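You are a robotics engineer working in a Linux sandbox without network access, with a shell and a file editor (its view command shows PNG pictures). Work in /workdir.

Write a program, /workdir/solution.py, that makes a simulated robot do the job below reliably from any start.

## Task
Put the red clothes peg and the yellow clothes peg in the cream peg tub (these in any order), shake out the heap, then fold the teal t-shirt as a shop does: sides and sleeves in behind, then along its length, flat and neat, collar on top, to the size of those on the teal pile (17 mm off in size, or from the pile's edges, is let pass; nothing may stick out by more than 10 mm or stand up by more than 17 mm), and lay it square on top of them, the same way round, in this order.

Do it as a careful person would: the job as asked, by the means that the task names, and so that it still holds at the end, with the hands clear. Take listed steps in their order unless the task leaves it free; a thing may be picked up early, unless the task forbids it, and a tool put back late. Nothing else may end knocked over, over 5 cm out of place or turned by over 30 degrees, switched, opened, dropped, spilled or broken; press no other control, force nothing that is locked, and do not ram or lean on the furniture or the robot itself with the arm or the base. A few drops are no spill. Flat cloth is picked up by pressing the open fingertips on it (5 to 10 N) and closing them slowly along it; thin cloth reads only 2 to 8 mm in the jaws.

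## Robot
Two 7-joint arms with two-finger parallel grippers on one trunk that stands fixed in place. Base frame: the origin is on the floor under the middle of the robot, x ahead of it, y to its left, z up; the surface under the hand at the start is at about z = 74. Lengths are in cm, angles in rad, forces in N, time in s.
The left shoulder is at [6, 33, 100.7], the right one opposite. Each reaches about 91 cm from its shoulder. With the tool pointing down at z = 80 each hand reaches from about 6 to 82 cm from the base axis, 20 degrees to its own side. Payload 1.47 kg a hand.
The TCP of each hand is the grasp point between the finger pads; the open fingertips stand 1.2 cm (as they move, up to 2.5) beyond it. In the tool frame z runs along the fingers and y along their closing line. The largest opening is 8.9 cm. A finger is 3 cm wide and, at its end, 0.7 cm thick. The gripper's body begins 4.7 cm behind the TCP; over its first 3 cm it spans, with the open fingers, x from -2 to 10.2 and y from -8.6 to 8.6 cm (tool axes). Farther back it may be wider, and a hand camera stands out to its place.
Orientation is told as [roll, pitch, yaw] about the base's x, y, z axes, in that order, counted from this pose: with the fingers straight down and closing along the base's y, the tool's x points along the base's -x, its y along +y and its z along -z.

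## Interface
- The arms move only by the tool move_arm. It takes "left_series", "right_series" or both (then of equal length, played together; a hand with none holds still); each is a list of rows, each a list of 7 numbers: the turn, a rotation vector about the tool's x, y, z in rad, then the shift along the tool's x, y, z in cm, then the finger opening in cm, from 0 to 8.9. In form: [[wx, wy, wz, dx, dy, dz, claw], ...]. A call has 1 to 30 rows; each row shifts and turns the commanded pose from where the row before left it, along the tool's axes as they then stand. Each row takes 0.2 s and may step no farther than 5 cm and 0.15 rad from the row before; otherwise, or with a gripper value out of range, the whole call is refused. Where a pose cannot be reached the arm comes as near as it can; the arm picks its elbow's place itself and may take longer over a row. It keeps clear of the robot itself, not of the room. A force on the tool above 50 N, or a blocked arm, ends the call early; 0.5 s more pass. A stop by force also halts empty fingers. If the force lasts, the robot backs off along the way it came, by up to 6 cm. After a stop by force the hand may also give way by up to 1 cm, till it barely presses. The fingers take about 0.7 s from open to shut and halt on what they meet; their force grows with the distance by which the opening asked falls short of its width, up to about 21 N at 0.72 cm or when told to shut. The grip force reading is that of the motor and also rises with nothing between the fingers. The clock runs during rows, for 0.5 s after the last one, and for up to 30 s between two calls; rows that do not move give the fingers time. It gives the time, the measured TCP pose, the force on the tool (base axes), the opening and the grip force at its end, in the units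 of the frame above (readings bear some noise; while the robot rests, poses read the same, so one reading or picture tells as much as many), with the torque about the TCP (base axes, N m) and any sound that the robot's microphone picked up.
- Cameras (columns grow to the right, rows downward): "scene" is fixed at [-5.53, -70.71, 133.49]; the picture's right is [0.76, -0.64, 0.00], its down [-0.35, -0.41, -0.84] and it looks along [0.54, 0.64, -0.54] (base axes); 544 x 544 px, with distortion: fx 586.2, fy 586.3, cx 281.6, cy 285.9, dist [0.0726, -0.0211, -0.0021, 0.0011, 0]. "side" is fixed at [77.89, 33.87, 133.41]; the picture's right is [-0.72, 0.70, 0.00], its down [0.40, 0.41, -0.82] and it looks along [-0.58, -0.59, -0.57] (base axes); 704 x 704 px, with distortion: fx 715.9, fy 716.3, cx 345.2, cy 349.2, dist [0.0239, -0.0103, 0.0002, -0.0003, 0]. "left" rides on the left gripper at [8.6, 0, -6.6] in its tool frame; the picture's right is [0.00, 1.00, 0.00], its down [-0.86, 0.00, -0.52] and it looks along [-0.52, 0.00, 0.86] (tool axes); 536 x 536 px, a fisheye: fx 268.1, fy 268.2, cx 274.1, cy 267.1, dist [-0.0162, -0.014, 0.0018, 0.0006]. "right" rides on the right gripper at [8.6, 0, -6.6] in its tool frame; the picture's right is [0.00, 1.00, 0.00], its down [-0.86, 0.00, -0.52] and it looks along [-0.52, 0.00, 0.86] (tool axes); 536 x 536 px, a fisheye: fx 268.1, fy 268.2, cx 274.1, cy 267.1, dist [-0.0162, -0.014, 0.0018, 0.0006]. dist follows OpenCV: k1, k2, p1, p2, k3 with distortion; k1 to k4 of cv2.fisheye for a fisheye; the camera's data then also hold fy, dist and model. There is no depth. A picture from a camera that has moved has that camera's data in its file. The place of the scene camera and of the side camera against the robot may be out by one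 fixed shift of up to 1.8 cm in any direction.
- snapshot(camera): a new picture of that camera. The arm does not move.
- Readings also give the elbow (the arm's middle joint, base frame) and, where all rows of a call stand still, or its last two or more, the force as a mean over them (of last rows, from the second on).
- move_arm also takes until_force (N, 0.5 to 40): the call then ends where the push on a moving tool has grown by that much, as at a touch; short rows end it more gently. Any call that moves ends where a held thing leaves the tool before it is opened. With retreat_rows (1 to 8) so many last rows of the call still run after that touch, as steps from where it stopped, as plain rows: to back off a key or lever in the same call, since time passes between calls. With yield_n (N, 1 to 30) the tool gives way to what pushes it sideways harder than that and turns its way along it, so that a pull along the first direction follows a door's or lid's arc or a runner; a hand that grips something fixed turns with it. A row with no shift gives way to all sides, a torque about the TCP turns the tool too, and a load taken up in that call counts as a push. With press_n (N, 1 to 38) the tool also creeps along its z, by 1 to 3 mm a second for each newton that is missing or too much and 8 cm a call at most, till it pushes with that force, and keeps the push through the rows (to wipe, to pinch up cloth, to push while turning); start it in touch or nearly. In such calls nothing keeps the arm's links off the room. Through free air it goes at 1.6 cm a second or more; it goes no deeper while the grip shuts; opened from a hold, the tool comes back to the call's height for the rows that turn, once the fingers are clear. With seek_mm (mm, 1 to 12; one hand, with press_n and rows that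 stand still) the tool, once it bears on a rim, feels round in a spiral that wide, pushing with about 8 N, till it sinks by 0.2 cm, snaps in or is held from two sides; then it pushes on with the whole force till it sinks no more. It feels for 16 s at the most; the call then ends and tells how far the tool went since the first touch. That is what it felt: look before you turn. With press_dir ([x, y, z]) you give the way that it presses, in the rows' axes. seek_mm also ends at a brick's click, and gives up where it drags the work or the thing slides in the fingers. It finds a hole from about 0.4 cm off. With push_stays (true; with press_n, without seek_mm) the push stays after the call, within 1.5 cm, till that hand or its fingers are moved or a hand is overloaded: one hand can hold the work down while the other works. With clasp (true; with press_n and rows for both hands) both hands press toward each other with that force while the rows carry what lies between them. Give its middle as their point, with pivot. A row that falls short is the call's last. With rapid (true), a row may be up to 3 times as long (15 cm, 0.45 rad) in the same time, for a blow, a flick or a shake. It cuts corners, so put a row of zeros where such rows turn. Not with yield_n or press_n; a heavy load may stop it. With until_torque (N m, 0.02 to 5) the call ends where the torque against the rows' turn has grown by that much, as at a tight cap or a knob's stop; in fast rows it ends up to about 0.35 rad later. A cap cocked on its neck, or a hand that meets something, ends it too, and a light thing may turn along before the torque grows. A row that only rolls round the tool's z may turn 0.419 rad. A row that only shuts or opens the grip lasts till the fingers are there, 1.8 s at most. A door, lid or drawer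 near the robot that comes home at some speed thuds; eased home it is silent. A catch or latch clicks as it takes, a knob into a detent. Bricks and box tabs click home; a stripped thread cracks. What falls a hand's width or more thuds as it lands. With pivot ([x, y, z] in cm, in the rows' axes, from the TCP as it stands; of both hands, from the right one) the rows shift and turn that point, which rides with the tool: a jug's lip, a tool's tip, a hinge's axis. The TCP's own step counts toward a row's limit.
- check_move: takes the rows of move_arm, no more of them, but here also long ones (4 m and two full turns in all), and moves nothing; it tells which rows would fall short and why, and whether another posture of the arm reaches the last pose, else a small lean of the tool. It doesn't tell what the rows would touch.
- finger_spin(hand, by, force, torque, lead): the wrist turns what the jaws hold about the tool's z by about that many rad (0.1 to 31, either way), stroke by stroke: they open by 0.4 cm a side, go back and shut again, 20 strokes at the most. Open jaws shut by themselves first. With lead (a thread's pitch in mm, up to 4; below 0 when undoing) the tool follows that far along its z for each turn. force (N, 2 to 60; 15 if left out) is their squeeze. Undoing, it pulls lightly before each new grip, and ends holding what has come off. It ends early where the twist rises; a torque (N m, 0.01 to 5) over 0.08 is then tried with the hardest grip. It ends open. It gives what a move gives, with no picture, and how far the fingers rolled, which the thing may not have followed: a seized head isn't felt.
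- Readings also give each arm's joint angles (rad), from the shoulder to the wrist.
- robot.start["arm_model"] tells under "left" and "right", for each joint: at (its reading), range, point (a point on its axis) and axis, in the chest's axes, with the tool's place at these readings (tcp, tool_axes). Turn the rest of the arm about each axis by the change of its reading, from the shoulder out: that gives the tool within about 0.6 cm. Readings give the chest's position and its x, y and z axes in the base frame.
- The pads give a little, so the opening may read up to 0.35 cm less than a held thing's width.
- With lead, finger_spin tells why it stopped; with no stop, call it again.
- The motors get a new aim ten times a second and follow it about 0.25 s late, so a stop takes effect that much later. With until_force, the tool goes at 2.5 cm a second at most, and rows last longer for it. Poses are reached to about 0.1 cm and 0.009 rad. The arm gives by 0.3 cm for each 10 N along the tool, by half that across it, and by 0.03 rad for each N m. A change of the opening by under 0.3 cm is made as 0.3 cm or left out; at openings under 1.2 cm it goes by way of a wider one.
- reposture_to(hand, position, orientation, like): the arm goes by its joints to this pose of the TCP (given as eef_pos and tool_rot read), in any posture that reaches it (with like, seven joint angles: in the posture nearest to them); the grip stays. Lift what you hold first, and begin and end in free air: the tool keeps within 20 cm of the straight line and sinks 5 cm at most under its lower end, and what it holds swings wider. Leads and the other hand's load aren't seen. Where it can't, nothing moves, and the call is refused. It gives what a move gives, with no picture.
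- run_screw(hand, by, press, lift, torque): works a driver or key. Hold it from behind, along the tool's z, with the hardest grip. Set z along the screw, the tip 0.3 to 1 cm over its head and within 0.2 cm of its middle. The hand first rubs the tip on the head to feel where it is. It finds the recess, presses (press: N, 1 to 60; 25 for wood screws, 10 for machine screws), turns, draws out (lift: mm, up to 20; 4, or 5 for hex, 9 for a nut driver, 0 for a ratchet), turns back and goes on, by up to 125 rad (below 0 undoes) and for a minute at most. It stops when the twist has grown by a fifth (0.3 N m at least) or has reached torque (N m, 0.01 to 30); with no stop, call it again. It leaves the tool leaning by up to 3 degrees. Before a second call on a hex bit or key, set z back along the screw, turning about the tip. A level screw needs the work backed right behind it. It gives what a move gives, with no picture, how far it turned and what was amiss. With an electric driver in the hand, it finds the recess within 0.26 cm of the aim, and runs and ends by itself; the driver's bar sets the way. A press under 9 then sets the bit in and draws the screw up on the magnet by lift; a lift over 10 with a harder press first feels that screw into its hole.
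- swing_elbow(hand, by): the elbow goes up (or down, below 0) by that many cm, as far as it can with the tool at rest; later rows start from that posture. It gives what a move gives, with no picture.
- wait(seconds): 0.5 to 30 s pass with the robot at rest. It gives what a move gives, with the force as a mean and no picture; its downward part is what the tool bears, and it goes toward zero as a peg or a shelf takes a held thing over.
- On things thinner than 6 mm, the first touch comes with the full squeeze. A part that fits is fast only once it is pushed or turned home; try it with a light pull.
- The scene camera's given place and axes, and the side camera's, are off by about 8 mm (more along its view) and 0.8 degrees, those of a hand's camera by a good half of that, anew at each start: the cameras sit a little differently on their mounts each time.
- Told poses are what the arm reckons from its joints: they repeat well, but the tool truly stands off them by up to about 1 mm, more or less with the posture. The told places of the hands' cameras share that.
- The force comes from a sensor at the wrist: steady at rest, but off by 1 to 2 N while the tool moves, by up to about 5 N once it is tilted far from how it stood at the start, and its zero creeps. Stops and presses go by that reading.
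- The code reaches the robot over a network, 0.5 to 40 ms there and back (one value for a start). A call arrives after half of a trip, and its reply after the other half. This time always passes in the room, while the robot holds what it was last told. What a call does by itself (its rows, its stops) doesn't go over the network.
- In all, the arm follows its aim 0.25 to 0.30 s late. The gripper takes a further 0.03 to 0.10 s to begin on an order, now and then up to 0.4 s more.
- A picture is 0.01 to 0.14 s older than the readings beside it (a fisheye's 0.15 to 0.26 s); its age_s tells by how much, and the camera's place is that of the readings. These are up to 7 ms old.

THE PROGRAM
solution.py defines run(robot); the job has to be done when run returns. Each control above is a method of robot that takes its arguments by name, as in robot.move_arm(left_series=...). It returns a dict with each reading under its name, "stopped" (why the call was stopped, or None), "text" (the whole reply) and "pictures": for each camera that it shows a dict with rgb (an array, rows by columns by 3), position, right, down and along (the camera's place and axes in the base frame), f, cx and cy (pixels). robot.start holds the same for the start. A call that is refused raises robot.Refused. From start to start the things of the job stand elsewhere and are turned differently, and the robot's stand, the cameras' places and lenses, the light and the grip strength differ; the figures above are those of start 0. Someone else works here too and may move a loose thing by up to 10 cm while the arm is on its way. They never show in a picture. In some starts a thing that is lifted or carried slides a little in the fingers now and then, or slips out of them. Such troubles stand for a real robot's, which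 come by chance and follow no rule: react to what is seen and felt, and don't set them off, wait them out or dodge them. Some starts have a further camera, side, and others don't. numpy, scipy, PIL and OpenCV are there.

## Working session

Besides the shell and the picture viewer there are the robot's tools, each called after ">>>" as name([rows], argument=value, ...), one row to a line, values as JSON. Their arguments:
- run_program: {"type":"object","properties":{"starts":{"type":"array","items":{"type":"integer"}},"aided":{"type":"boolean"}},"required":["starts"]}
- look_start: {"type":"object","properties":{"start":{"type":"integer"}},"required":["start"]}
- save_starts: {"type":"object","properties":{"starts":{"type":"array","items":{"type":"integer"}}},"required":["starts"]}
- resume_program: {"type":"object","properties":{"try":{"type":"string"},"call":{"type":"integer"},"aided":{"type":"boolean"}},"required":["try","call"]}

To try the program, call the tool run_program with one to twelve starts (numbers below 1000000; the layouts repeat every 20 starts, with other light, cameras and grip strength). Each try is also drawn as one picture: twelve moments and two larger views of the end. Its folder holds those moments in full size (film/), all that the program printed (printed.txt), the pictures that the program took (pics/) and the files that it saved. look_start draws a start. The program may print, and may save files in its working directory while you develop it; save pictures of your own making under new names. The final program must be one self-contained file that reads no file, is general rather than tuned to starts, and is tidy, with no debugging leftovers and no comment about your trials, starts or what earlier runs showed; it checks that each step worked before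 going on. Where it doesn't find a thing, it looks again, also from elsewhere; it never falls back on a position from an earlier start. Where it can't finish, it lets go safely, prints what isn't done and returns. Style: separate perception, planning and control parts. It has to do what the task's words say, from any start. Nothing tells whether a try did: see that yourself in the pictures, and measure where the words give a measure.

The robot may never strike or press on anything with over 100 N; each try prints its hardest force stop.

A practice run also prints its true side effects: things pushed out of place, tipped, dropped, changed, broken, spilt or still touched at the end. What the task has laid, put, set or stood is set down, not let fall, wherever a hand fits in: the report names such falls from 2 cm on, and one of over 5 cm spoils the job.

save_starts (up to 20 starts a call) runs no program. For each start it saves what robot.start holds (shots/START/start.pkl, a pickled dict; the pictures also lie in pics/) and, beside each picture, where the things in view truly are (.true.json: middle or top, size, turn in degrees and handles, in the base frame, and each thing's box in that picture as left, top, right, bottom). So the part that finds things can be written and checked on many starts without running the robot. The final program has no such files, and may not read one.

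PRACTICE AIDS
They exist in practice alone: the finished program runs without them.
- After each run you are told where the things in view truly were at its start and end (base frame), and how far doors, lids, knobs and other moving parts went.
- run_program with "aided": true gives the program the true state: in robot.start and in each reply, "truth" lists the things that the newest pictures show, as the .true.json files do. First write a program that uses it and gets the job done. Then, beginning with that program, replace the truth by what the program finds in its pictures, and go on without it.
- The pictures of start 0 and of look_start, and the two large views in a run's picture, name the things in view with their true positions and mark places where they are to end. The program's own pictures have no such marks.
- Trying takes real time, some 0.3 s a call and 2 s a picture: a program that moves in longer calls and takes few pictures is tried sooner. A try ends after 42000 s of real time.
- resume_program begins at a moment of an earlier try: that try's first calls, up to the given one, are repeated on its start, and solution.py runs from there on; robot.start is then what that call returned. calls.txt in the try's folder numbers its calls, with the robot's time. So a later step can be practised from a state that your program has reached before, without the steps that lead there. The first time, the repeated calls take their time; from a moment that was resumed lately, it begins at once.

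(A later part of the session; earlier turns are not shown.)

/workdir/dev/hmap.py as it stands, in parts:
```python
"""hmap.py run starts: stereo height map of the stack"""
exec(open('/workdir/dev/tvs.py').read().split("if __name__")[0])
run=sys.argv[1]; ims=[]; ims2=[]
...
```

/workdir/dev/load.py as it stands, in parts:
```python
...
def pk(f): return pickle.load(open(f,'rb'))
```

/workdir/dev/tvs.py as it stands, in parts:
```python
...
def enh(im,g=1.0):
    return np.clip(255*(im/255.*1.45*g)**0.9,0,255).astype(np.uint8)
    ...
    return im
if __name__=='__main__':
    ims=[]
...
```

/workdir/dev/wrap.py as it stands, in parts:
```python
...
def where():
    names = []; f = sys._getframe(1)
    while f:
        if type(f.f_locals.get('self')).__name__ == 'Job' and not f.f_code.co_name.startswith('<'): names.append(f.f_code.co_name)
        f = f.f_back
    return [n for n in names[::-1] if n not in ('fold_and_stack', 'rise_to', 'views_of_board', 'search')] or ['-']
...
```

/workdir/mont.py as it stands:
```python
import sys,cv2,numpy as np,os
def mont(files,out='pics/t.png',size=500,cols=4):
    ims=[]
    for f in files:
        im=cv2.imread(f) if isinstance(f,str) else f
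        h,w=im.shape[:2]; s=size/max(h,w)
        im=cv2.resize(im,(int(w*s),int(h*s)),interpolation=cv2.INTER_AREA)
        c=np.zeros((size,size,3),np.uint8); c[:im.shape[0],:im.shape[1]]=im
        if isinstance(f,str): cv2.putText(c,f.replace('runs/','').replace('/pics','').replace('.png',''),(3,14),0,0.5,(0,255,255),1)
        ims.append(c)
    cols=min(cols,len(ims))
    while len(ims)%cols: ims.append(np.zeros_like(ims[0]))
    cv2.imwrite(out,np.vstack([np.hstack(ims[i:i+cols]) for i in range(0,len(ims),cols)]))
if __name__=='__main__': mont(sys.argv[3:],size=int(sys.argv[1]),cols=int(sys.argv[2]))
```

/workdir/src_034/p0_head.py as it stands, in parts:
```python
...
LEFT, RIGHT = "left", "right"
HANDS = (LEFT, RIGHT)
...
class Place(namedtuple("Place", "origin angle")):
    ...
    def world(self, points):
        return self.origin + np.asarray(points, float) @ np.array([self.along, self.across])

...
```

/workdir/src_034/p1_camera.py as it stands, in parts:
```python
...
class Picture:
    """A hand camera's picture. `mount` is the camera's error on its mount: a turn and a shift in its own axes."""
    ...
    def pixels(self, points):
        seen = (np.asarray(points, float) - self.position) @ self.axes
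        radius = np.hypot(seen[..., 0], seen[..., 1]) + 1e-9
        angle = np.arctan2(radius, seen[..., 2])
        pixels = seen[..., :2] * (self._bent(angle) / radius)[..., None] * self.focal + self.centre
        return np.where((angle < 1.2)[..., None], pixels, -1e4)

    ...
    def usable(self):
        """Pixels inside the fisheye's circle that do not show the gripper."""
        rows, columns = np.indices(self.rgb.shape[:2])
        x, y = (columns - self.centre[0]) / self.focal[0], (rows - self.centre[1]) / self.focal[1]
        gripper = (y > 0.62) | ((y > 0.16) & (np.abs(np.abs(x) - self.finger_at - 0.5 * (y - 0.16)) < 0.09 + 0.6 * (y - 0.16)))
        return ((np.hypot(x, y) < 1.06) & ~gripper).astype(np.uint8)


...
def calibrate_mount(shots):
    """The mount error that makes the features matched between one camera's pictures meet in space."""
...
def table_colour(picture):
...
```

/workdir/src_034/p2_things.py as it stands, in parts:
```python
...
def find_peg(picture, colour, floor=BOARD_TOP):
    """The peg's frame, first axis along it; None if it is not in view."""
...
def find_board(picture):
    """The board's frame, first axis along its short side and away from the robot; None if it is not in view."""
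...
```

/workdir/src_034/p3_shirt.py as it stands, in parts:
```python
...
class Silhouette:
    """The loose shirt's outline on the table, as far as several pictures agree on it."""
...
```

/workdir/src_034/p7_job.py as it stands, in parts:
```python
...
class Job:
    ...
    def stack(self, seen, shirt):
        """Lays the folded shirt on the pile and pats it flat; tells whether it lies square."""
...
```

>>> run_program(starts=[149,150,151,152,153,154,155,156,157,158,159,160], aided=false)

```text
start 149: the program ran to its end; ended at 262 s after 154 calls; force stops 0; side effects: none; picture: runs/034_start149/film.png
truly, at the start (base frame, cm): red clothes peg middle [37.0, -30.7, 75.6], turned -85.0 degrees; peg tub top [48.5, -33.5, 75.2], turned -89.0 degrees; yellow clothes peg middle [37.1, -36.2, 75.6], turned -85.0 degrees; teal t-shirt middle [43.1, -2.2, 77.0], its own corners (two of the hem, then the upper outer ends) [[50.2, -1.5, 74.2], [44.7, -2.1, 74.1], [39.5, 7.9, 74.1], [49.1, -9.8, 74.1]], the middle of its top edge [34.5, 0.4, 74.4], 20% lying open; folded teal t-shirt middle [41.3, -51.8, 77.9], turned -88.0 degrees; folded teal t-shirt middle [42.3, -51.3, 75.8], turned -90.0 degrees; plywood shirt board middle [41.7, -45.1, 74.4], turned -89.0 degrees; cream peg tub middle [48.5, -33.5, 76.8], turned -89.0 degrees
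truly, at the end (base frame, cm): red clothes peg middle [48.8, -32.2, 76.0], turned -90.0 degrees; peg tub top [48.7, -33.9, 75.2], turned -90.0 degrees; yellow clothes peg middle [48.9, -35.4, 76.0], turned -90.0 degrees; teal t-shirt middle [40.4, -52.1, 80.1], its own corners (two of the hem, then the upper outer ends) [[49.4, -48.5, 79.4], [48.4, -53.3, 79.9], [39.3, -58.8, 79.9], [43.0, -48.3, 80.1]], the middle of its top edge [52.3, -52.5, 79.1], 29% lying open; folded teal t-shirt middle [41.2, -52.2, 77.9], turned -89.0 degrees; folded teal t-shirt middle [42.2, -51.7, 75.8], turned -91.0 degrees; plywood shirt board middle [41.7, -45.5, 74.4], turned -90.0 degrees; cream peg tub middle [48.7, -33.9, 76.8], turned -90.0 degrees

start 150: the program ran to its end; ended at 262 s after 157 calls; force stops 0; side effects: none; picture: runs/034_start150/film.png
truly, at the start (base frame, cm): red clothes peg middle [32.8, -31.8, 75.6], turned 84.0 degrees; peg tub top [48.8, -34.7, 75.2], turned -89.0 degrees; yellow clothes peg middle [34.9, -36.7, 75.6], turned 117.0 degrees; teal t-shirt middle [43.1, -2.2, 77.0], its own corners (two of the hem, then the upper outer ends) [[50.2, -1.5, 74.2], [44.7, -2.1, 74.1], [39.5, 7.9, 74.1], [49.1, -9.8, 74.1]], the middle of its top edge [34.5, 0.4, 74.4], 20% lying open; folded teal t-shirt middle [41.5, -53.0, 77.9], turned -88.0 degrees; folded teal t-shirt middle [42.5, -52.5, 75.8], turned -91.0 degrees; plywood shirt board middle [42.0, -46.3, 74.4], turned -89.0 degrees; cream peg tub middle [48.8, -34.7, 76.8], turned -89.0 degrees
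truly, at the end (base frame, cm): red clothes peg middle [49.5, -33.4, 76.0], turned 90.0 degrees; peg tub top [49.0, -35.0, 75.2], turned -90.0 degrees; yellow clothes peg middle [49.2, -36.8, 76.0], turned 88.0 degrees; teal t-shirt middle [40.8, -53.2, 80.0], its own corners (two of the hem, then the upper outer ends) [[48.6, -51.2, 79.6], [48.9, -56.1, 79.9], [42.9, -58.9, 80.3], [45.4, -49.9, 79.8]], the middle of its top edge [52.4, -53.9, 79.1], 29% lying open; folded teal t-shirt middle [41.4, -53.2, 77.9], turned -89.0 degrees; folded teal t-shirt middle [42.4, -52.8, 75.8], turned -92.0 degrees; plywood shirt board middle [42.0, -46.5, 74.4], turned -90.0 degrees; cream peg tub middle [49.0, -35.0, 76.8], turned -90.0 degrees; pink washing tub middle [55.5, 33.7, 77.5], turned 19.0 degrees

start 151: the program ran to its end; ended at 949 s after 452 calls; force stops 0; side effects: none; picture: runs/034_start151/film.png
truly, at the start (base frame, cm): red clothes peg middle [37.7, -38.2, 75.6], turned -126.0 degrees; peg tub top [47.1, -40.9, 75.2], turned -89.0 degrees; yellow clothes peg middle [35.7, -43.6, 75.6], turned -85.0 degrees; teal t-shirt middle [43.1, -7.3, 77.0], its own corners (two of the hem, then the upper outer ends) [[50.2, -6.5, 74.2], [44.7, -7.1, 74.1], [39.5, 2.9, 74.1], [49.1, -14.8, 74.1]], the middle of its top edge [34.5, -4.6, 74.4], 20% lying open; folded teal t-shirt middle [40.0, -59.2, 77.9], turned -88.0 degrees; cream peg tub middle [47.1, -40.9, 76.8], turned -89.0 degrees; plywood shirt board middle [40.4, -52.5, 74.4], turned -89.0 degrees; folded teal t-shirt middle [41.0, -58.7, 75.8], turned -90.0 degrees
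truly, at the end (base frame, cm): red clothes peg middle [47.8, -39.3, 76.0], turned -89.0 degrees; peg tub top [47.3, -41.2, 75.2], turned -88.0 degrees; yellow clothes peg middle [47.3, -42.6, 76.0], turned -89.0 degrees; teal t-shirt middle [48.6, -8.3, 74.7], its own corners (two of the hem, then the upper outer ends) [[69.0, 6.1, 74.2], [59.2, -17.8, 74.4], [42.5, -20.5, 74.1], [36.3, 11.8, 74.8]], the middle of its top edge [30.2, -12.0, 74.2], 79% lying open; pink washing tub middle [66.8, 29.8, 77.5], turned -17.0 degrees; cream peg tub middle [47.3, -41.2, 76.8], turned -88.0 degrees
Not done: the shirt would not lie flat

start 152: the program ran to its end; ended at 57 s after 53 calls; force stops 0; side effects: none; picture: runs/034_start152/film.png
truly, at the start (base frame, cm): red clothes peg middle [42.2, -37.5, 75.6], turned -86.0 degrees; peg tub top [53.7, -40.6, 75.2], turned -90.0 degrees; yellow clothes peg middle [39.8, -42.5, 75.6], turned -92.0 degrees; teal t-shirt middle [48.1, -7.3, 77.0], its own corners (two of the hem, then the upper outer ends) [[55.2, -6.5, 74.2], [49.7, -7.1, 74.1], [44.5, 2.9, 74.1], [54.1, -14.8, 74.1]], the middle of its top edge [39.5, -4.6, 74.4], 20% lying open; folded teal t-shirt middle [46.1, -58.7, 77.9], turned -89.0 degrees; plywood shirt board middle [46.7, -52.0, 74.4], turned -90.0 degrees; folded teal t-shirt middle [47.1, -58.3, 75.8], turned -91.0 degrees; cream peg tub middle [53.7, -40.6, 76.8], turned -90.0 degrees
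truly, at the end (base frame, cm): red clothes peg middle [53.9, -38.9, 76.0], turned -88.0 degrees; peg tub top [53.7, -40.6, 75.2], turned -90.0 degrees; yellow clothes peg middle [39.8, -42.5, 75.6], turned -92.0 degrees; teal t-shirt middle [48.1, -7.3, 77.0], its own corners (two of the hem, then the upper outer ends) [[55.2, -6.5, 74.2], [49.7, -7.1, 74.1], [44.5, 2.9, 74.1], [54.1, -14.8, 74.1]], the middle of its top edge [39.5, -4.6, 74.4], 20% lying open; folded teal t-shirt middle [46.1, -58.7, 77.9], turned -89.0 degrees; folded teal t-shirt middle [47.1, -58.3, 75.8], turned -91.0 degrees; plywood shirt board middle [46.7, -52.0, 74.4], turned -90.0 degrees; cream peg tub middle [53.7, -40.6, 76.8], turned -90.0 degrees
Not done: the yellow peg is not in the tub

start 153: the program ran to its end; ended at 594 s after 308 calls; force stops 0; side effects: none; picture: runs/034_start153/film.png
truly, at the start (base frame, cm): red clothes peg middle [37.2, -38.1, 75.6], turned -92.0 degrees; peg tub top [48.3, -42.3, 75.2], turned -96.0 degrees; yellow clothes peg middle [37.6, -42.8, 75.6], turned 75.0 degrees; teal t-shirt middle [43.1, -7.3, 77.0], its own corners (two of the hem, then the upper outer ends) [[50.2, -6.5, 74.2], [44.7, -7.1, 74.1], [39.5, 2.9, 74.1], [49.1, -14.8, 74.1]], the middle of its top edge [34.5, -4.6, 74.4], 20% lying open; folded teal t-shirt middle [38.9, -59.6, 77.9], turned -95.0 degrees; cream peg tub middle [48.3, -42.3, 76.8], turned -96.0 degrees; plywood shirt board middle [40.1, -53.0, 74.4], turned -96.0 degrees; folded teal t-shirt middle [39.9, -59.8, 75.8], turned -97.0 degrees; pink washing tub middle [63.4, 26.5, 77.5], turned -8.0 degrees
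truly, at the end (base frame, cm): red clothes peg middle [48.8, -41.2, 76.0], turned -97.0 degrees; peg tub top [48.2, -42.9, 75.2], turned -98.0 degrees; yellow clothes peg middle [48.0, -44.4, 76.0], turned 79.0 degrees; teal t-shirt middle [37.8, -59.8, 80.0], its own corners (two of the hem, then the upper outer ends) [[46.9, -57.6, 79.9], [45.0, -63.1, 79.9], [40.9, -64.5, 79.9], [40.7, -53.3, 79.9]], the middle of its top edge [48.8, -61.5, 79.1], 28% lying open; folded teal t-shirt middle [38.3, -59.9, 77.9], turned -97.0 degrees; folded teal t-shirt middle [39.3, -60.2, 75.8], turned -99.0 degrees; plywood shirt board middle [39.7, -53.4, 74.4], turned -98.0 degrees; cream peg tub middle [48.2, -42.9, 76.8], turned -98.0 degrees; pink washing tub middle [63.4, 26.5, 77.5], turned -8.0 degrees

start 154: the program ran to its end; ended at 1117 s after 519 calls; force stops 0; side effects: none; picture: runs/034_start154/film.png
truly, at the start (base frame, cm): red clothes peg middle [37.4, -32.5, 75.6], turned -92.0 degrees; peg tub top [48.6, -36.7, 75.2], turned -96.0 degrees; yellow clothes peg middle [36.9, -37.9, 75.6], turned -92.0 degrees; teal t-shirt middle [43.1, -2.3, 77.0], its own corners (two of the hem, then the upper outer ends) [[50.2, -1.5, 74.2], [44.7, -2.1, 74.1], [39.5, 7.9, 74.1], [49.1, -9.8, 74.1]], the middle of its top edge [34.5, 0.4, 74.4], 20% lying open; folded teal t-shirt middle [39.2, -53.9, 77.9], turned -95.0 degrees; plywood shirt board middle [40.4, -47.4, 74.4], turned -96.0 degrees; folded teal t-shirt middle [40.2, -54.1, 75.8], turned -97.0 degrees; cream peg tub middle [48.6, -36.7, 76.8], turned -96.0 degrees
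truly, at the end (base frame, cm): red clothes peg middle [49.2, -35.3, 76.0], turned -97.0 degrees; peg tub top [48.7, -37.0, 75.2], turned -96.0 degrees; yellow clothes peg middle [48.5, -38.6, 76.0], turned -93.0 degrees; teal t-shirt middle [59.8, -1.2, 75.5], its own corners (two of the hem, then the upper outer ends) [[68.7, 2.3, 75.0], [68.4, -4.6, 74.3], [66.8, -5.0, 75.1], [59.1, -1.6, 74.5]], the middle of its top edge [71.9, 0.1, 74.2], 28% lying open
Not done: the shirt is not folded and on the pile

start 155: the program ran to its end; ended at 260 s after 145 calls; force stops 0; side effects: none; picture: runs/034_start155/film.png
truly, at the start (base frame, cm): red clothes peg middle [34.7, -35.5, 75.6], turned -76.0 degrees; peg tub top [46.6, -36.5, 75.2], turned -80.0 degrees; yellow clothes peg middle [35.6, -40.9, 75.6], turned -76.0 degrees; teal t-shirt middle [44.9, 0.3, 77.0], its own corners (two of the hem, then the upper outer ends) [[37.8, -0.5, 74.2], [43.3, 0.1, 74.1], [48.5, -9.9, 74.1], [38.9, 7.8, 74.1]], the middle of its top edge [53.5, -2.4, 74.4], 20% lying open; folded teal t-shirt middle [42.2, -55.7, 77.9], turned -79.0 degrees; folded teal t-shirt middle [43.3, -54.4, 75.8], turned -82.0 degrees; plywood shirt board middle [41.6, -49.0, 74.4], turned -80.0 degrees; cream peg tub middle [46.6, -36.5, 76.8], turned -80.0 degrees
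truly, at the end (base frame, cm): red clothes peg middle [46.5, -34.8, 76.0], turned -80.0 degrees; peg tub top [46.7, -36.7, 75.2], turned -80.0 degrees; yellow clothes peg middle [47.1, -38.0, 76.0], turned -79.0 degrees; teal t-shirt middle [41.4, -55.5, 80.1], its own corners (two of the hem, then the upper outer ends) [[48.7, -52.7, 79.9], [50.8, -56.5, 80.0], [46.3, -61.5, 79.9], [39.6, -52.6, 79.7]], the middle of its top edge [52.7, -52.9, 79.1], 29% lying open; folded teal t-shirt middle [42.3, -55.9, 77.9], turned -79.0 degrees; folded teal t-shirt middle [43.4, -54.7, 75.8], turned -82.0 degrees; plywood shirt board middle [41.7, -49.2, 74.4], turned -80.0 degrees; cream peg tub middle [46.7, -36.7, 76.8], turned -80.0 degrees

start 156: the program ran to its end; ended at 266 s after 154 calls; force stops 0; side effects: none; picture: runs/034_start156/film.png
truly, at the start (base frame, cm): red clothes peg middle [37.5, -32.1, 75.6], turned -85.0 degrees; peg tub top [49.1, -34.9, 75.2], turned -89.0 degrees; yellow clothes peg middle [37.6, -37.6, 75.6], turned -85.0 degrees; teal t-shirt middle [43.1, -2.2, 77.0], its own corners (two of the hem, then the upper outer ends) [[50.2, -1.5, 74.2], [44.7, -2.1, 74.1], [39.5, 7.9, 74.1], [49.1, -9.8, 74.1]], the middle of its top edge [34.5, 0.4, 74.4], 20% lying open; folded teal t-shirt middle [41.8, -53.2, 77.9], turned -88.0 degrees; folded teal t-shirt middle [42.8, -52.7, 75.8], turned -91.0 degrees; plywood shirt board middle [42.2, -46.5, 74.4], turned -89.0 degrees; cream peg tub middle [49.1, -34.9, 76.8], turned -89.0 degrees
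truly, at the end (base frame, cm): red clothes peg middle [49.4, -33.6, 76.0], turned -90.0 degrees; peg tub top [49.0, -35.3, 75.2], turned -91.0 degrees; yellow clothes peg middle [49.3, -37.0, 76.0], turned -90.0 degrees; teal t-shirt middle [40.3, -53.4, 80.0], its own corners (two of the hem, then the upper outer ends) [[49.3, -50.0, 79.4], [48.9, -56.8, 80.0], [38.5, -61.9, 79.9], [44.7, -51.4, 79.4]], the middle of its top edge [52.5, -54.3, 79.1], 29% lying open; folded teal t-shirt middle [41.3, -53.4, 77.9], turned -90.0 degrees; folded teal t-shirt middle [42.3, -53.1, 75.8], turned -92.0 degrees; plywood shirt board middle [41.9, -46.7, 74.4], turned -91.0 degrees; cream peg tub middle [49.0, -35.3, 76.8], turned -91.0 degrees

start 157: the program ran to its end; ended at 263 s after 150 calls; force stops 0; side effects: none; picture: runs/034_start157/film.png
truly, at the start (base frame, cm): red clothes peg middle [34.6, -39.5, 75.6], turned -82.0 degrees; peg tub top [46.3, -41.7, 75.2], turned -86.0 degrees; yellow clothes peg middle [35.0, -45.0, 75.6], turned -82.0 degrees; teal t-shirt middle [44.9, -4.7, 77.0], its own corners (two of the hem, then the upper outer ends) [[37.8, -5.5, 74.2], [43.3, -4.9, 74.1], [48.5, -14.9, 74.1], [38.9, 2.8, 74.1]], the middle of its top edge [53.5, -7.4, 74.4], 20% lying open; cream peg tub middle [46.3, -41.7, 76.8], turned -86.0 degrees; folded teal t-shirt middle [40.0, -60.4, 77.9], turned -85.0 degrees; plywood shirt board middle [40.0, -53.7, 74.4], turned -86.0 degrees; folded teal t-shirt middle [41.2, -59.6, 75.8], turned -88.0 degrees
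truly, at the end (base frame, cm): red clothes peg middle [46.6, -40.5, 76.0], turned -88.0 degrees; peg tub top [46.6, -42.3, 75.2], turned -87.0 degrees; yellow clothes peg middle [46.8, -43.8, 76.0], turned -87.0 degrees; teal t-shirt middle [39.0, -60.6, 80.1], its own corners (two of the hem, then the upper outer ends) [[47.7, -57.0, 80.2], [47.1, -62.2, 80.0], [41.7, -63.6, 80.0], [38.5, -62.3, 79.5]], the middle of its top edge [50.9, -59.8, 79.1], 29% lying open; folded teal t-shirt middle [40.1, -60.8, 77.9], turned -85.0 degrees; folded teal t-shirt middle [41.4, -60.1, 75.8], turned -88.0 degrees; plywood shirt board middle [40.3, -54.1, 74.4], turned -87.0 degrees; cream peg tub middle [46.6, -42.3, 76.8], turned -87.0 degrees; pink washing tub middle [59.0, 32.3, 77.5], turned -3.0 degrees

start 158: the program ran to its end; ended at 345 s after 197 calls; force stops 0; side effects: none; picture: runs/034_start158/film.png
truly, at the start (base frame, cm): red clothes peg middle [41.1, -43.3, 75.6], turned -83.0 degrees; peg tub top [52.7, -45.7, 75.2], turned -87.0 degrees; yellow clothes peg middle [41.3, -48.8, 75.6], turned -83.0 degrees; teal t-shirt middle [48.1, -12.2, 77.0], its own corners (two of the hem, then the upper outer ends) [[55.2, -11.5, 74.2], [49.7, -12.1, 74.1], [44.5, -2.1, 74.1], [54.1, -19.8, 74.1]], the middle of its top edge [39.5, -9.6, 74.4], 20% lying open; cream peg tub middle [52.7, -45.7, 76.8], turned -87.0 degrees; folded teal t-shirt middle [46.0, -64.2, 77.9], turned -86.0 degrees; plywood shirt board middle [46.2, -57.5, 74.4], turned -87.0 degrees; folded teal t-shirt middle [47.3, -63.6, 75.8], turned -89.0 degrees
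truly, at the end (base frame, cm): red clothes peg middle [52.8, -44.3, 76.0], turned -87.0 degrees; peg tub top [52.7, -46.1, 75.2], turned -88.0 degrees; yellow clothes peg middle [52.9, -47.5, 76.0], turned -88.0 degrees; teal t-shirt middle [45.5, -64.5, 80.1], its own corners (two of the hem, then the upper outer ends) [[54.9, -60.6, 80.1], [53.6, -67.8, 79.8], [47.9, -69.5, 79.8], [46.5, -66.7, 80.8]], the middle of its top edge [57.1, -63.4, 79.0], 28% lying open; folded teal t-shirt middle [46.0, -64.5, 77.9], turned -86.0 degrees; folded teal t-shirt middle [47.1, -63.9, 75.8], turned -89.0 degrees; plywood shirt board middle [46.2, -57.9, 74.4], turned -88.0 degrees; cream peg tub middle [52.7, -46.1, 76.8], turned -88.0 degrees; pink washing tub middle [67.9, 22.6, 77.5], turned -2.0 degrees

start 159: the program ran to its end; ended at 240 s after 144 calls; force stops 0; side effects: none; picture: runs/034_start159/film.png
truly, at the start (base frame, cm): red clothes peg middle [36.7, -34.2, 75.6], turned -83.0 degrees; peg tub top [48.3, -36.6, 75.2], turned -87.0 degrees; yellow clothes peg middle [36.9, -39.7, 75.6], turned -83.0 degrees; teal t-shirt middle [44.9, 0.3, 77.0], its own corners (two of the hem, then the upper outer ends) [[37.8, -0.5, 74.2], [43.3, 0.1, 74.1], [48.5, -9.9, 74.1], [38.9, 7.8, 74.1]], the middle of its top edge [53.5, -2.4, 74.4], 20% lying open; folded teal t-shirt middle [41.6, -55.1, 77.9], turned -86.0 degrees; folded teal t-shirt middle [42.8, -54.5, 75.8], turned -89.0 degrees; plywood shirt board middle [41.8, -48.4, 74.4], turned -87.0 degrees; cream peg tub middle [48.3, -36.6, 76.8], turned -87.0 degrees
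truly, at the end (base frame, cm): red clothes peg middle [48.4, -35.3, 76.0], turned -89.0 degrees; peg tub top [48.4, -37.1, 75.2], turned -88.0 degrees; yellow clothes peg middle [48.5, -38.7, 76.0], turned -85.0 degrees; teal t-shirt middle [40.5, -55.5, 80.0], its own corners (two of the hem, then the upper outer ends) [[49.0, -52.3, 80.0], [47.9, -57.7, 80.0], [44.1, -58.6, 80.0], [42.2, -58.3, 80.8]], the middle of its top edge [52.3, -53.5, 79.1], 29% lying open; folded teal t-shirt middle [41.6, -55.5, 77.9], turned -87.0 degrees; folded teal t-shirt middle [42.8, -54.9, 75.8], turned -89.0 degrees; plywood shirt board middle [41.9, -48.8, 74.4], turned -88.0 degrees; cream peg tub middle [48.4, -37.1, 76.8], turned -88.0 degrees

start 160: the program ran to its end; ended at 254 s after 147 calls; force stops 0; side effects: none; picture: runs/034_start160/film.png
truly, at the start (base frame, cm): red clothes peg middle [39.1, -31.4, 75.6], turned -86.0 degrees; peg tub top [50.6, -34.5, 75.2], turned -90.0 degrees; yellow clothes peg middle [39.1, -36.9, 75.6], turned -86.0 degrees; teal t-shirt middle [44.9, 0.3, 77.0], its own corners (two of the hem, then the upper outer ends) [[37.8, -0.5, 74.2], [43.3, 0.1, 74.1], [48.5, -9.9, 74.1], [38.9, 7.8, 74.1]], the middle of its top edge [53.5, -2.4, 74.4], 20% lying open; folded teal t-shirt middle [43.0, -52.6, 77.9], turned -89.0 degrees; cream peg tub middle [50.6, -34.5, 76.8], turned -90.0 degrees; plywood shirt board middle [43.6, -45.9, 74.4], turned -90.0 degrees; folded teal t-shirt middle [44.1, -52.2, 75.8], turned -92.0 degrees
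truly, at the end (base frame, cm): red clothes peg middle [51.0, -32.9, 76.0], turned -91.0 degrees; peg tub top [50.6, -34.8, 75.2], turned -90.0 degrees; yellow clothes peg middle [50.7, -36.2, 76.0], turned -91.0 degrees; teal t-shirt middle [42.2, -52.7, 80.1], its own corners (two of the hem, then the upper outer ends) [[51.2, -49.1, 79.4], [50.3, -55.2, 80.0], [45.7, -58.0, 79.8], [42.9, -49.3, 79.8]], the middle of its top edge [53.2, -52.6, 79.1], 27% lying open; folded teal t-shirt middle [43.0, -52.9, 77.9], turned -89.0 degrees; folded teal t-shirt middle [44.0, -52.5, 75.8], turned -92.0 degrees; plywood shirt board middle [43.5, -46.2, 74.4], turned -90.0 degrees; cream peg tub middle [50.6, -34.8, 76.8], turned -90.0 degrees
```

```bash
cd /workdir; cat dev/load.py; ls runs/034_start152/pics | tr '\n' ' '; cat runs/034_start152/pics/008_right.json 2>/dev/null | head -c 900; echo; ls -la --time-style=full-iso runs/034_start1*/film.png | awk '{print $7,$9}'; cat runs/034_start152/calls.txt | tr '\n' ';'
```

```text
import pickle,glob,sys,time,os
sys.path.insert(0,'/workdir')
exec(compile(''.join(open(f).read() for f in sorted(glob.glob('/workdir/src/p*.py'))),'src','exec'))
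np.set_printoptions(precision=3,suppress=True,linewidth=200)
from mont import mont
def pk(f): return pickle.load(open(f,'rb'))
000_left.json 000_left.png 000_right.json 000_right.png 000_scene.json 000_scene.png 000_side.json 000_side.png 002_left.json 002_left.png 003_right.json 003_right.png 005_left.json 005_left.png 006_right.json 006_right.png 009_left.json 009_left.png 010_right.json 010_right.png 012_left.json 012_left.png 013_right.json 013_right.png 016_right.json 016_right.png 018_right.json 018_right.png 020_right.json 020_right.png 026_right.json 026_right.png 035_right.json 035_right.png 037_right.json 037_right.png 040_right.json 040_right.png 042_right.json 042_right.png 044_right.json 044_right.png 047_right.json 047_right.png 049_right.json 049_right.png 051_right.json 051_right.png 054_right.json 054_right.png 056_right.json 056_right.png 058_right.json 058_right.png 061_right.json 061_right.png 
00:00:00.000000000 runs/034_start149/film.png
00:00:00.000000000 runs/034_start150/film.png
00:00:00.000000000 runs/034_start151/film.png
00:00:00.000000000 runs/034_start152/film.png
00:00:00.000000000 runs/034_start153/film.png
00:00:00.000000000 runs/034_start154/film.png
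00:00:00.000000000 runs/034_start155/film.png
00:00:00.000000000 runs/034_start156/film.png
00:00:00.000000000 runs/034_start157/film.png
00:00:00.000000000 runs/034_start158/film.png
00:00:00.000000000 runs/034_start159/film.png
00:00:00.000000000 runs/034_start160/film.png
1 2.2 s move_arm;2 2.2 s snapshot;3 2.2 s snapshot;4 4.4 s move_arm;5 4.4 s snapshot;6 4.5 s snapshot;7 5.6 s move_arm;8 5.6 s snapshot;9 5.7 s snapshot;10 8.2 s move_arm;11 8.2 s snapshot;12 8.3 s snapshot;13 11.8 s move_arm;14 11.9 s snapshot;15 13.2 s move_arm;16 13.2 s snapshot;17 15.8 s move_arm;18 15.8 s snapshot;19 17.1 s move_arm;20 19.0 s move_arm;21 20.1 s move_arm;22 21.3 s move_arm;23 21.3 s snapshot;24 23.6 s move_arm;25 24.7 s move_arm;26 26.6 s move_arm;27 27.5 s move_arm;28 28.6 s move_arm;29 30.7 s move_arm;30 30.8 s snapshot;31 33.5 s move_arm;32 33.5 s snapshot;33 36.1 s move_arm;34 36.1 s snapshot;35 37.6 s move_arm;36 37.6 s snapshot;37 40.2 s move_arm;38 40.3 s snapshot;39 41.8 s move_arm;40 41.8 s snapshot;41 44.3 s move_arm;42 44.3 s snapshot;43 45.8 s move_arm;44 45.8 s snapshot;45 48.5 s move_arm;46 48.5 s snapshot;47 50.2 s move_arm;48 50.2 s snapshot;49 52.7 s move_arm;50 52.7 s snapshot;51 54.2 s move_arm;52 54.2 s snapshot;53 56.8 s move_arm;
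```

```bash
cd /workdir
cat runs/034_start152/pics/020_right.json | head -c 900; echo
cat > dev/cl.py <<'E'
"""loader for clean runs"""
exec(open('/workdir/dev/tvs.py').read().split("if __name__")[0])
import json,functools
def data(f):
    d=json.load(open(f[:-4]+'.json')); d['rgb']=cv2.imread(f)[...,::-1].copy(); return d
class Run:
    def __init__(s,run,n):
        s.d=f'/workdir/runs/{run}_start{n}'; s.n=n; s.fs={h:sorted(glob.glob(f'{s.d}/pics/*_{h}.png')) for h in HANDS}
        c=s.d+'/mounts.pk'
        if not os.path.exists(c): pickle.dump({h:calibrate_mount([data(f) for f in s.fs[h][:5]]) for h in HANDS},open(c,'wb'))
        s.m=pk(c); s.no=lambda f:int(os.path.basename(f).split('_')[0])
        s.board=find_board(s.pic(RIGHT,5))
    def pic(s,h,k,gap=8.9): return Picture(data(s.fs[h][k]),s.m[h],gap)
    def by_no(s,h,n,gap=8.9): return s.pic(h,[s.no(f) for f in s.fs[h]].index(n),gap)
    def looks(s):
        rs=[s.no(f) for f in s.fs[RIGHT]]
        return [(s.no(f),s.no(f)+1) for f in s.fs[LEFT][5:] if s.no(f)+1 in rs]
    def look(s,a,b,board=None):
        Ps=[s.by_no(LEFT,a),s.by_no(RIGHT,b)]; return Silhouette(Ps,board or s.board),Ps
def view(fr,Lp,P,a0,a1,w,z=74.6,res=.1):
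    u,v=np.meshgrid(np.arange(a1,a0,-res),np.arange(w,-w,-res),indexing='ij'); W=fr.world(np.stack([u,v],-1)); W3=np.dstack([W,np.full_like(u,z)])
    ims=[cv2.remap(Q.rgb,Q.pixels(W3).astype(np.float32),None,cv2.INTER_CUBIC)[...,::-1].astype(np.float32)*130/np.median(Q.rgb[Q.usable()>0].max(-1)) for Q in (Lp,P)]
    return enh(np.where((W[...,1]>(Lp.position[1]+P.position[1])/2)[...,None],ims[0],ims[1]))
E
python - <<'E'
exec(open('/workdir/dev/cl.py').read())
R=Run('034',152); ims=[]
for n in (18,20,35,37,40,42):
    P=R.by_no(RIGHT,n,3.6 if n in (20,37,42) else 8.9); print(n,P.position,[find_peg(P,c) for c in ('red','yellow')],table_colour(P)); ims.append(P.rgb[...,::-1])
mont(ims,size=480,cols=3)
E
```

```text
{"position": [50.63, -37.03, 94.62], "right": [0.0445, -0.999, 0.0021], "down": [-0.8547, -0.037, 0.5178], "along": [-0.5173, -0.0249, -0.8555], "f": 268.1, "cx": 274.1, "cy": 267.1, "fy": 268.2, "dist": [-0.0162, -0.014, 0.0018, 0.0006], "model": "fisheye", "age_s": 0.229}
18 [ 53.32  -51.858 112.985] [Place(origin=array([ 42.083, -37.532]), angle=0.04561187064800893), Place(origin=array([ 39.664, -42.589]), angle=-0.05381365132742432)] [185. 186. 180.]
20 [ 51.161 -36.569  95.622] [Place(origin=array([ 41.93 , -37.386]), angle=0.06306957080558485), Place(origin=array([ 39.654, -42.463]), angle=-0.0167220469569322)] [174. 176. 170.]
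35 [ 53.304 -51.857 113.013] [None, Place(origin=array([ 39.614, -42.457]), angle=-0.047728064955475935)] [169. 170. 165.]
37 [ 53.293 -51.867 113.013] [Place(origin=array([ 54.295, -38.887]), angle=0.014049617510944174), Place(origin=array([ 39.63 , -42.456]), angle=-0.04391319770566752)] [170. 172. 166.]
40 [ 48.833 -42.428  95.561] [Place(origin=array([ 54.262, -38.675]), angle=0.03295601610210626), Place(origin=array([ 39.56 , -42.608]), angle=-0.05244344774709969)] [191. 192. 186.]
42 [ 53.321 -51.849 113.005] [None, Place(origin=array([ 39.664, -42.559]), angle=-0.04974323931577446)] [199. 201. 194.]
```

View /workdir/pics/t.png

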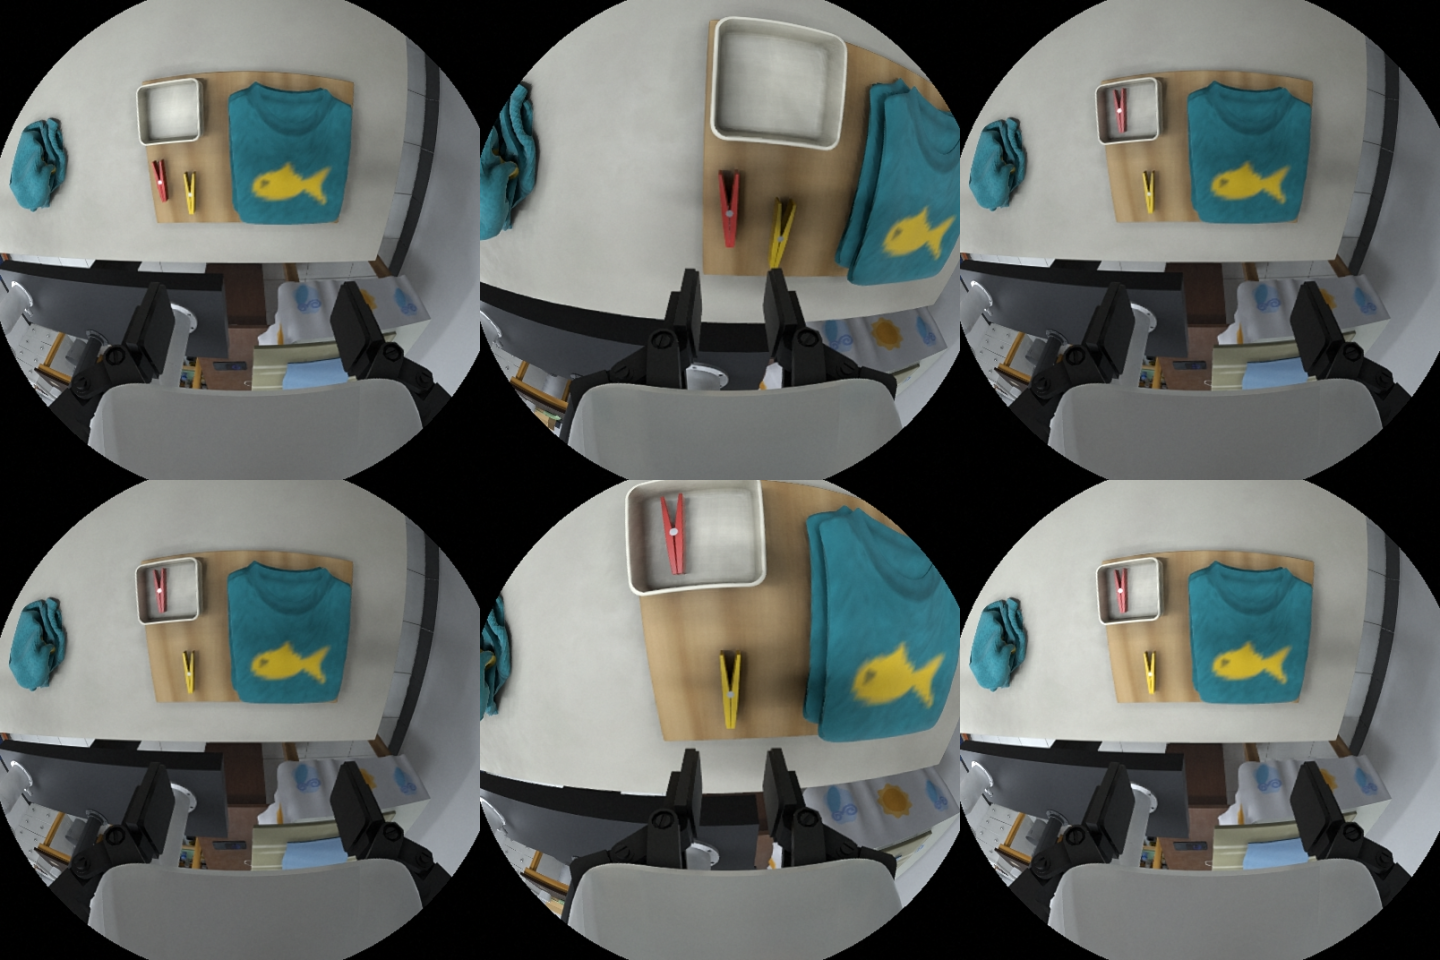

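```bash
cd /workdir; ls; wc -l src/*; cat dev/cl.py
```

```text
dev
mk.sh
mont.py
pics
runs
sheet.py
shots
sidev.py
solution.py
src
src_015
src_017
src_019
src_021
src_024
src_030
src_034
start0
tr.py
tv.py
   82 src/p0_head.py
  210 src/p1_camera.py
  129 src/p2_things.py
  104 src/p3_shirt.py
  166 src/p4_paths.py
  263 src/p5_plans.py
  133 src/p6_control.py
  322 src/p7_job.py
 1409 total
"""loader for clean runs"""
exec(open('/workdir/dev/tvs.py').read().split("if __name__")[0])
import json,functools
def data(f):
    d=json.load(open(f[:-4]+'.json')); d['rgb']=cv2.imread(f)[...,::-1].copy(); return d
class Run:
    def __init__(s,run,n):
        s.d=f'/workdir/runs/{run}_start{n}'; s.n=n; s.fs={h:sorted(glob.glob(f'{s.d}/pics/*_{h}.png')) for h in HANDS}
        c=s.d+'/mounts.pk'
        if not os.path.exists(c): pickle.dump({h:calibrate_mount([data(f) for f in s.fs[h][:5]]) for h in HANDS},open(c,'wb'))
        s.m=pk(c); s.no=lambda f:int(os.path.basename(f).split('_')[0])
        s.board=find_board(s.pic(RIGHT,5))
    def pic(s,h,k,gap=8.9): return Picture(data(s.fs[h][k]),s.m[h],gap)
    def by_no(s,h,n,gap=8.9): return s.pic(h,[s.no(f) for f in s.fs[h]].index(n),gap)
    def looks(s):
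        rs=[s.no(f) for f in s.fs[RIGHT]]
        return [(s.no(f),s.no(f)+1) for f in s.fs[LEFT][5:] if s.no(f)+1 in rs]
    def look(s,a,b,board=None):
        Ps=[s.by_no(LEFT,a),s.by_no(RIGHT,b)]; return Silhouette(Ps,board or s.board),Ps
def view(fr,Lp,P,a0,a1,w,z=74.6,res=.1):
    u,v=np.meshgrid(np.arange(a1,a0,-res),np.arange(w,-w,-res),indexing='ij'); W=fr.world(np.stack([u,v],-1)); W3=np.dstack([W,np.full_like(u,z)])
    ims=[cv2.remap(Q.rgb,Q.pixels(W3).astype(np.float32),None,cv2.INTER_CUBIC)[...,::-1].astype(np.float32)*130/np.median(Q.rgb[Q.usable()>0].max(-1)) for Q in (Lp,P)]
    return enh(np.where((W[...,1]>(Lp.position[1]+P.position[1])/2)[...,None],ims[0],ims[1]))
```

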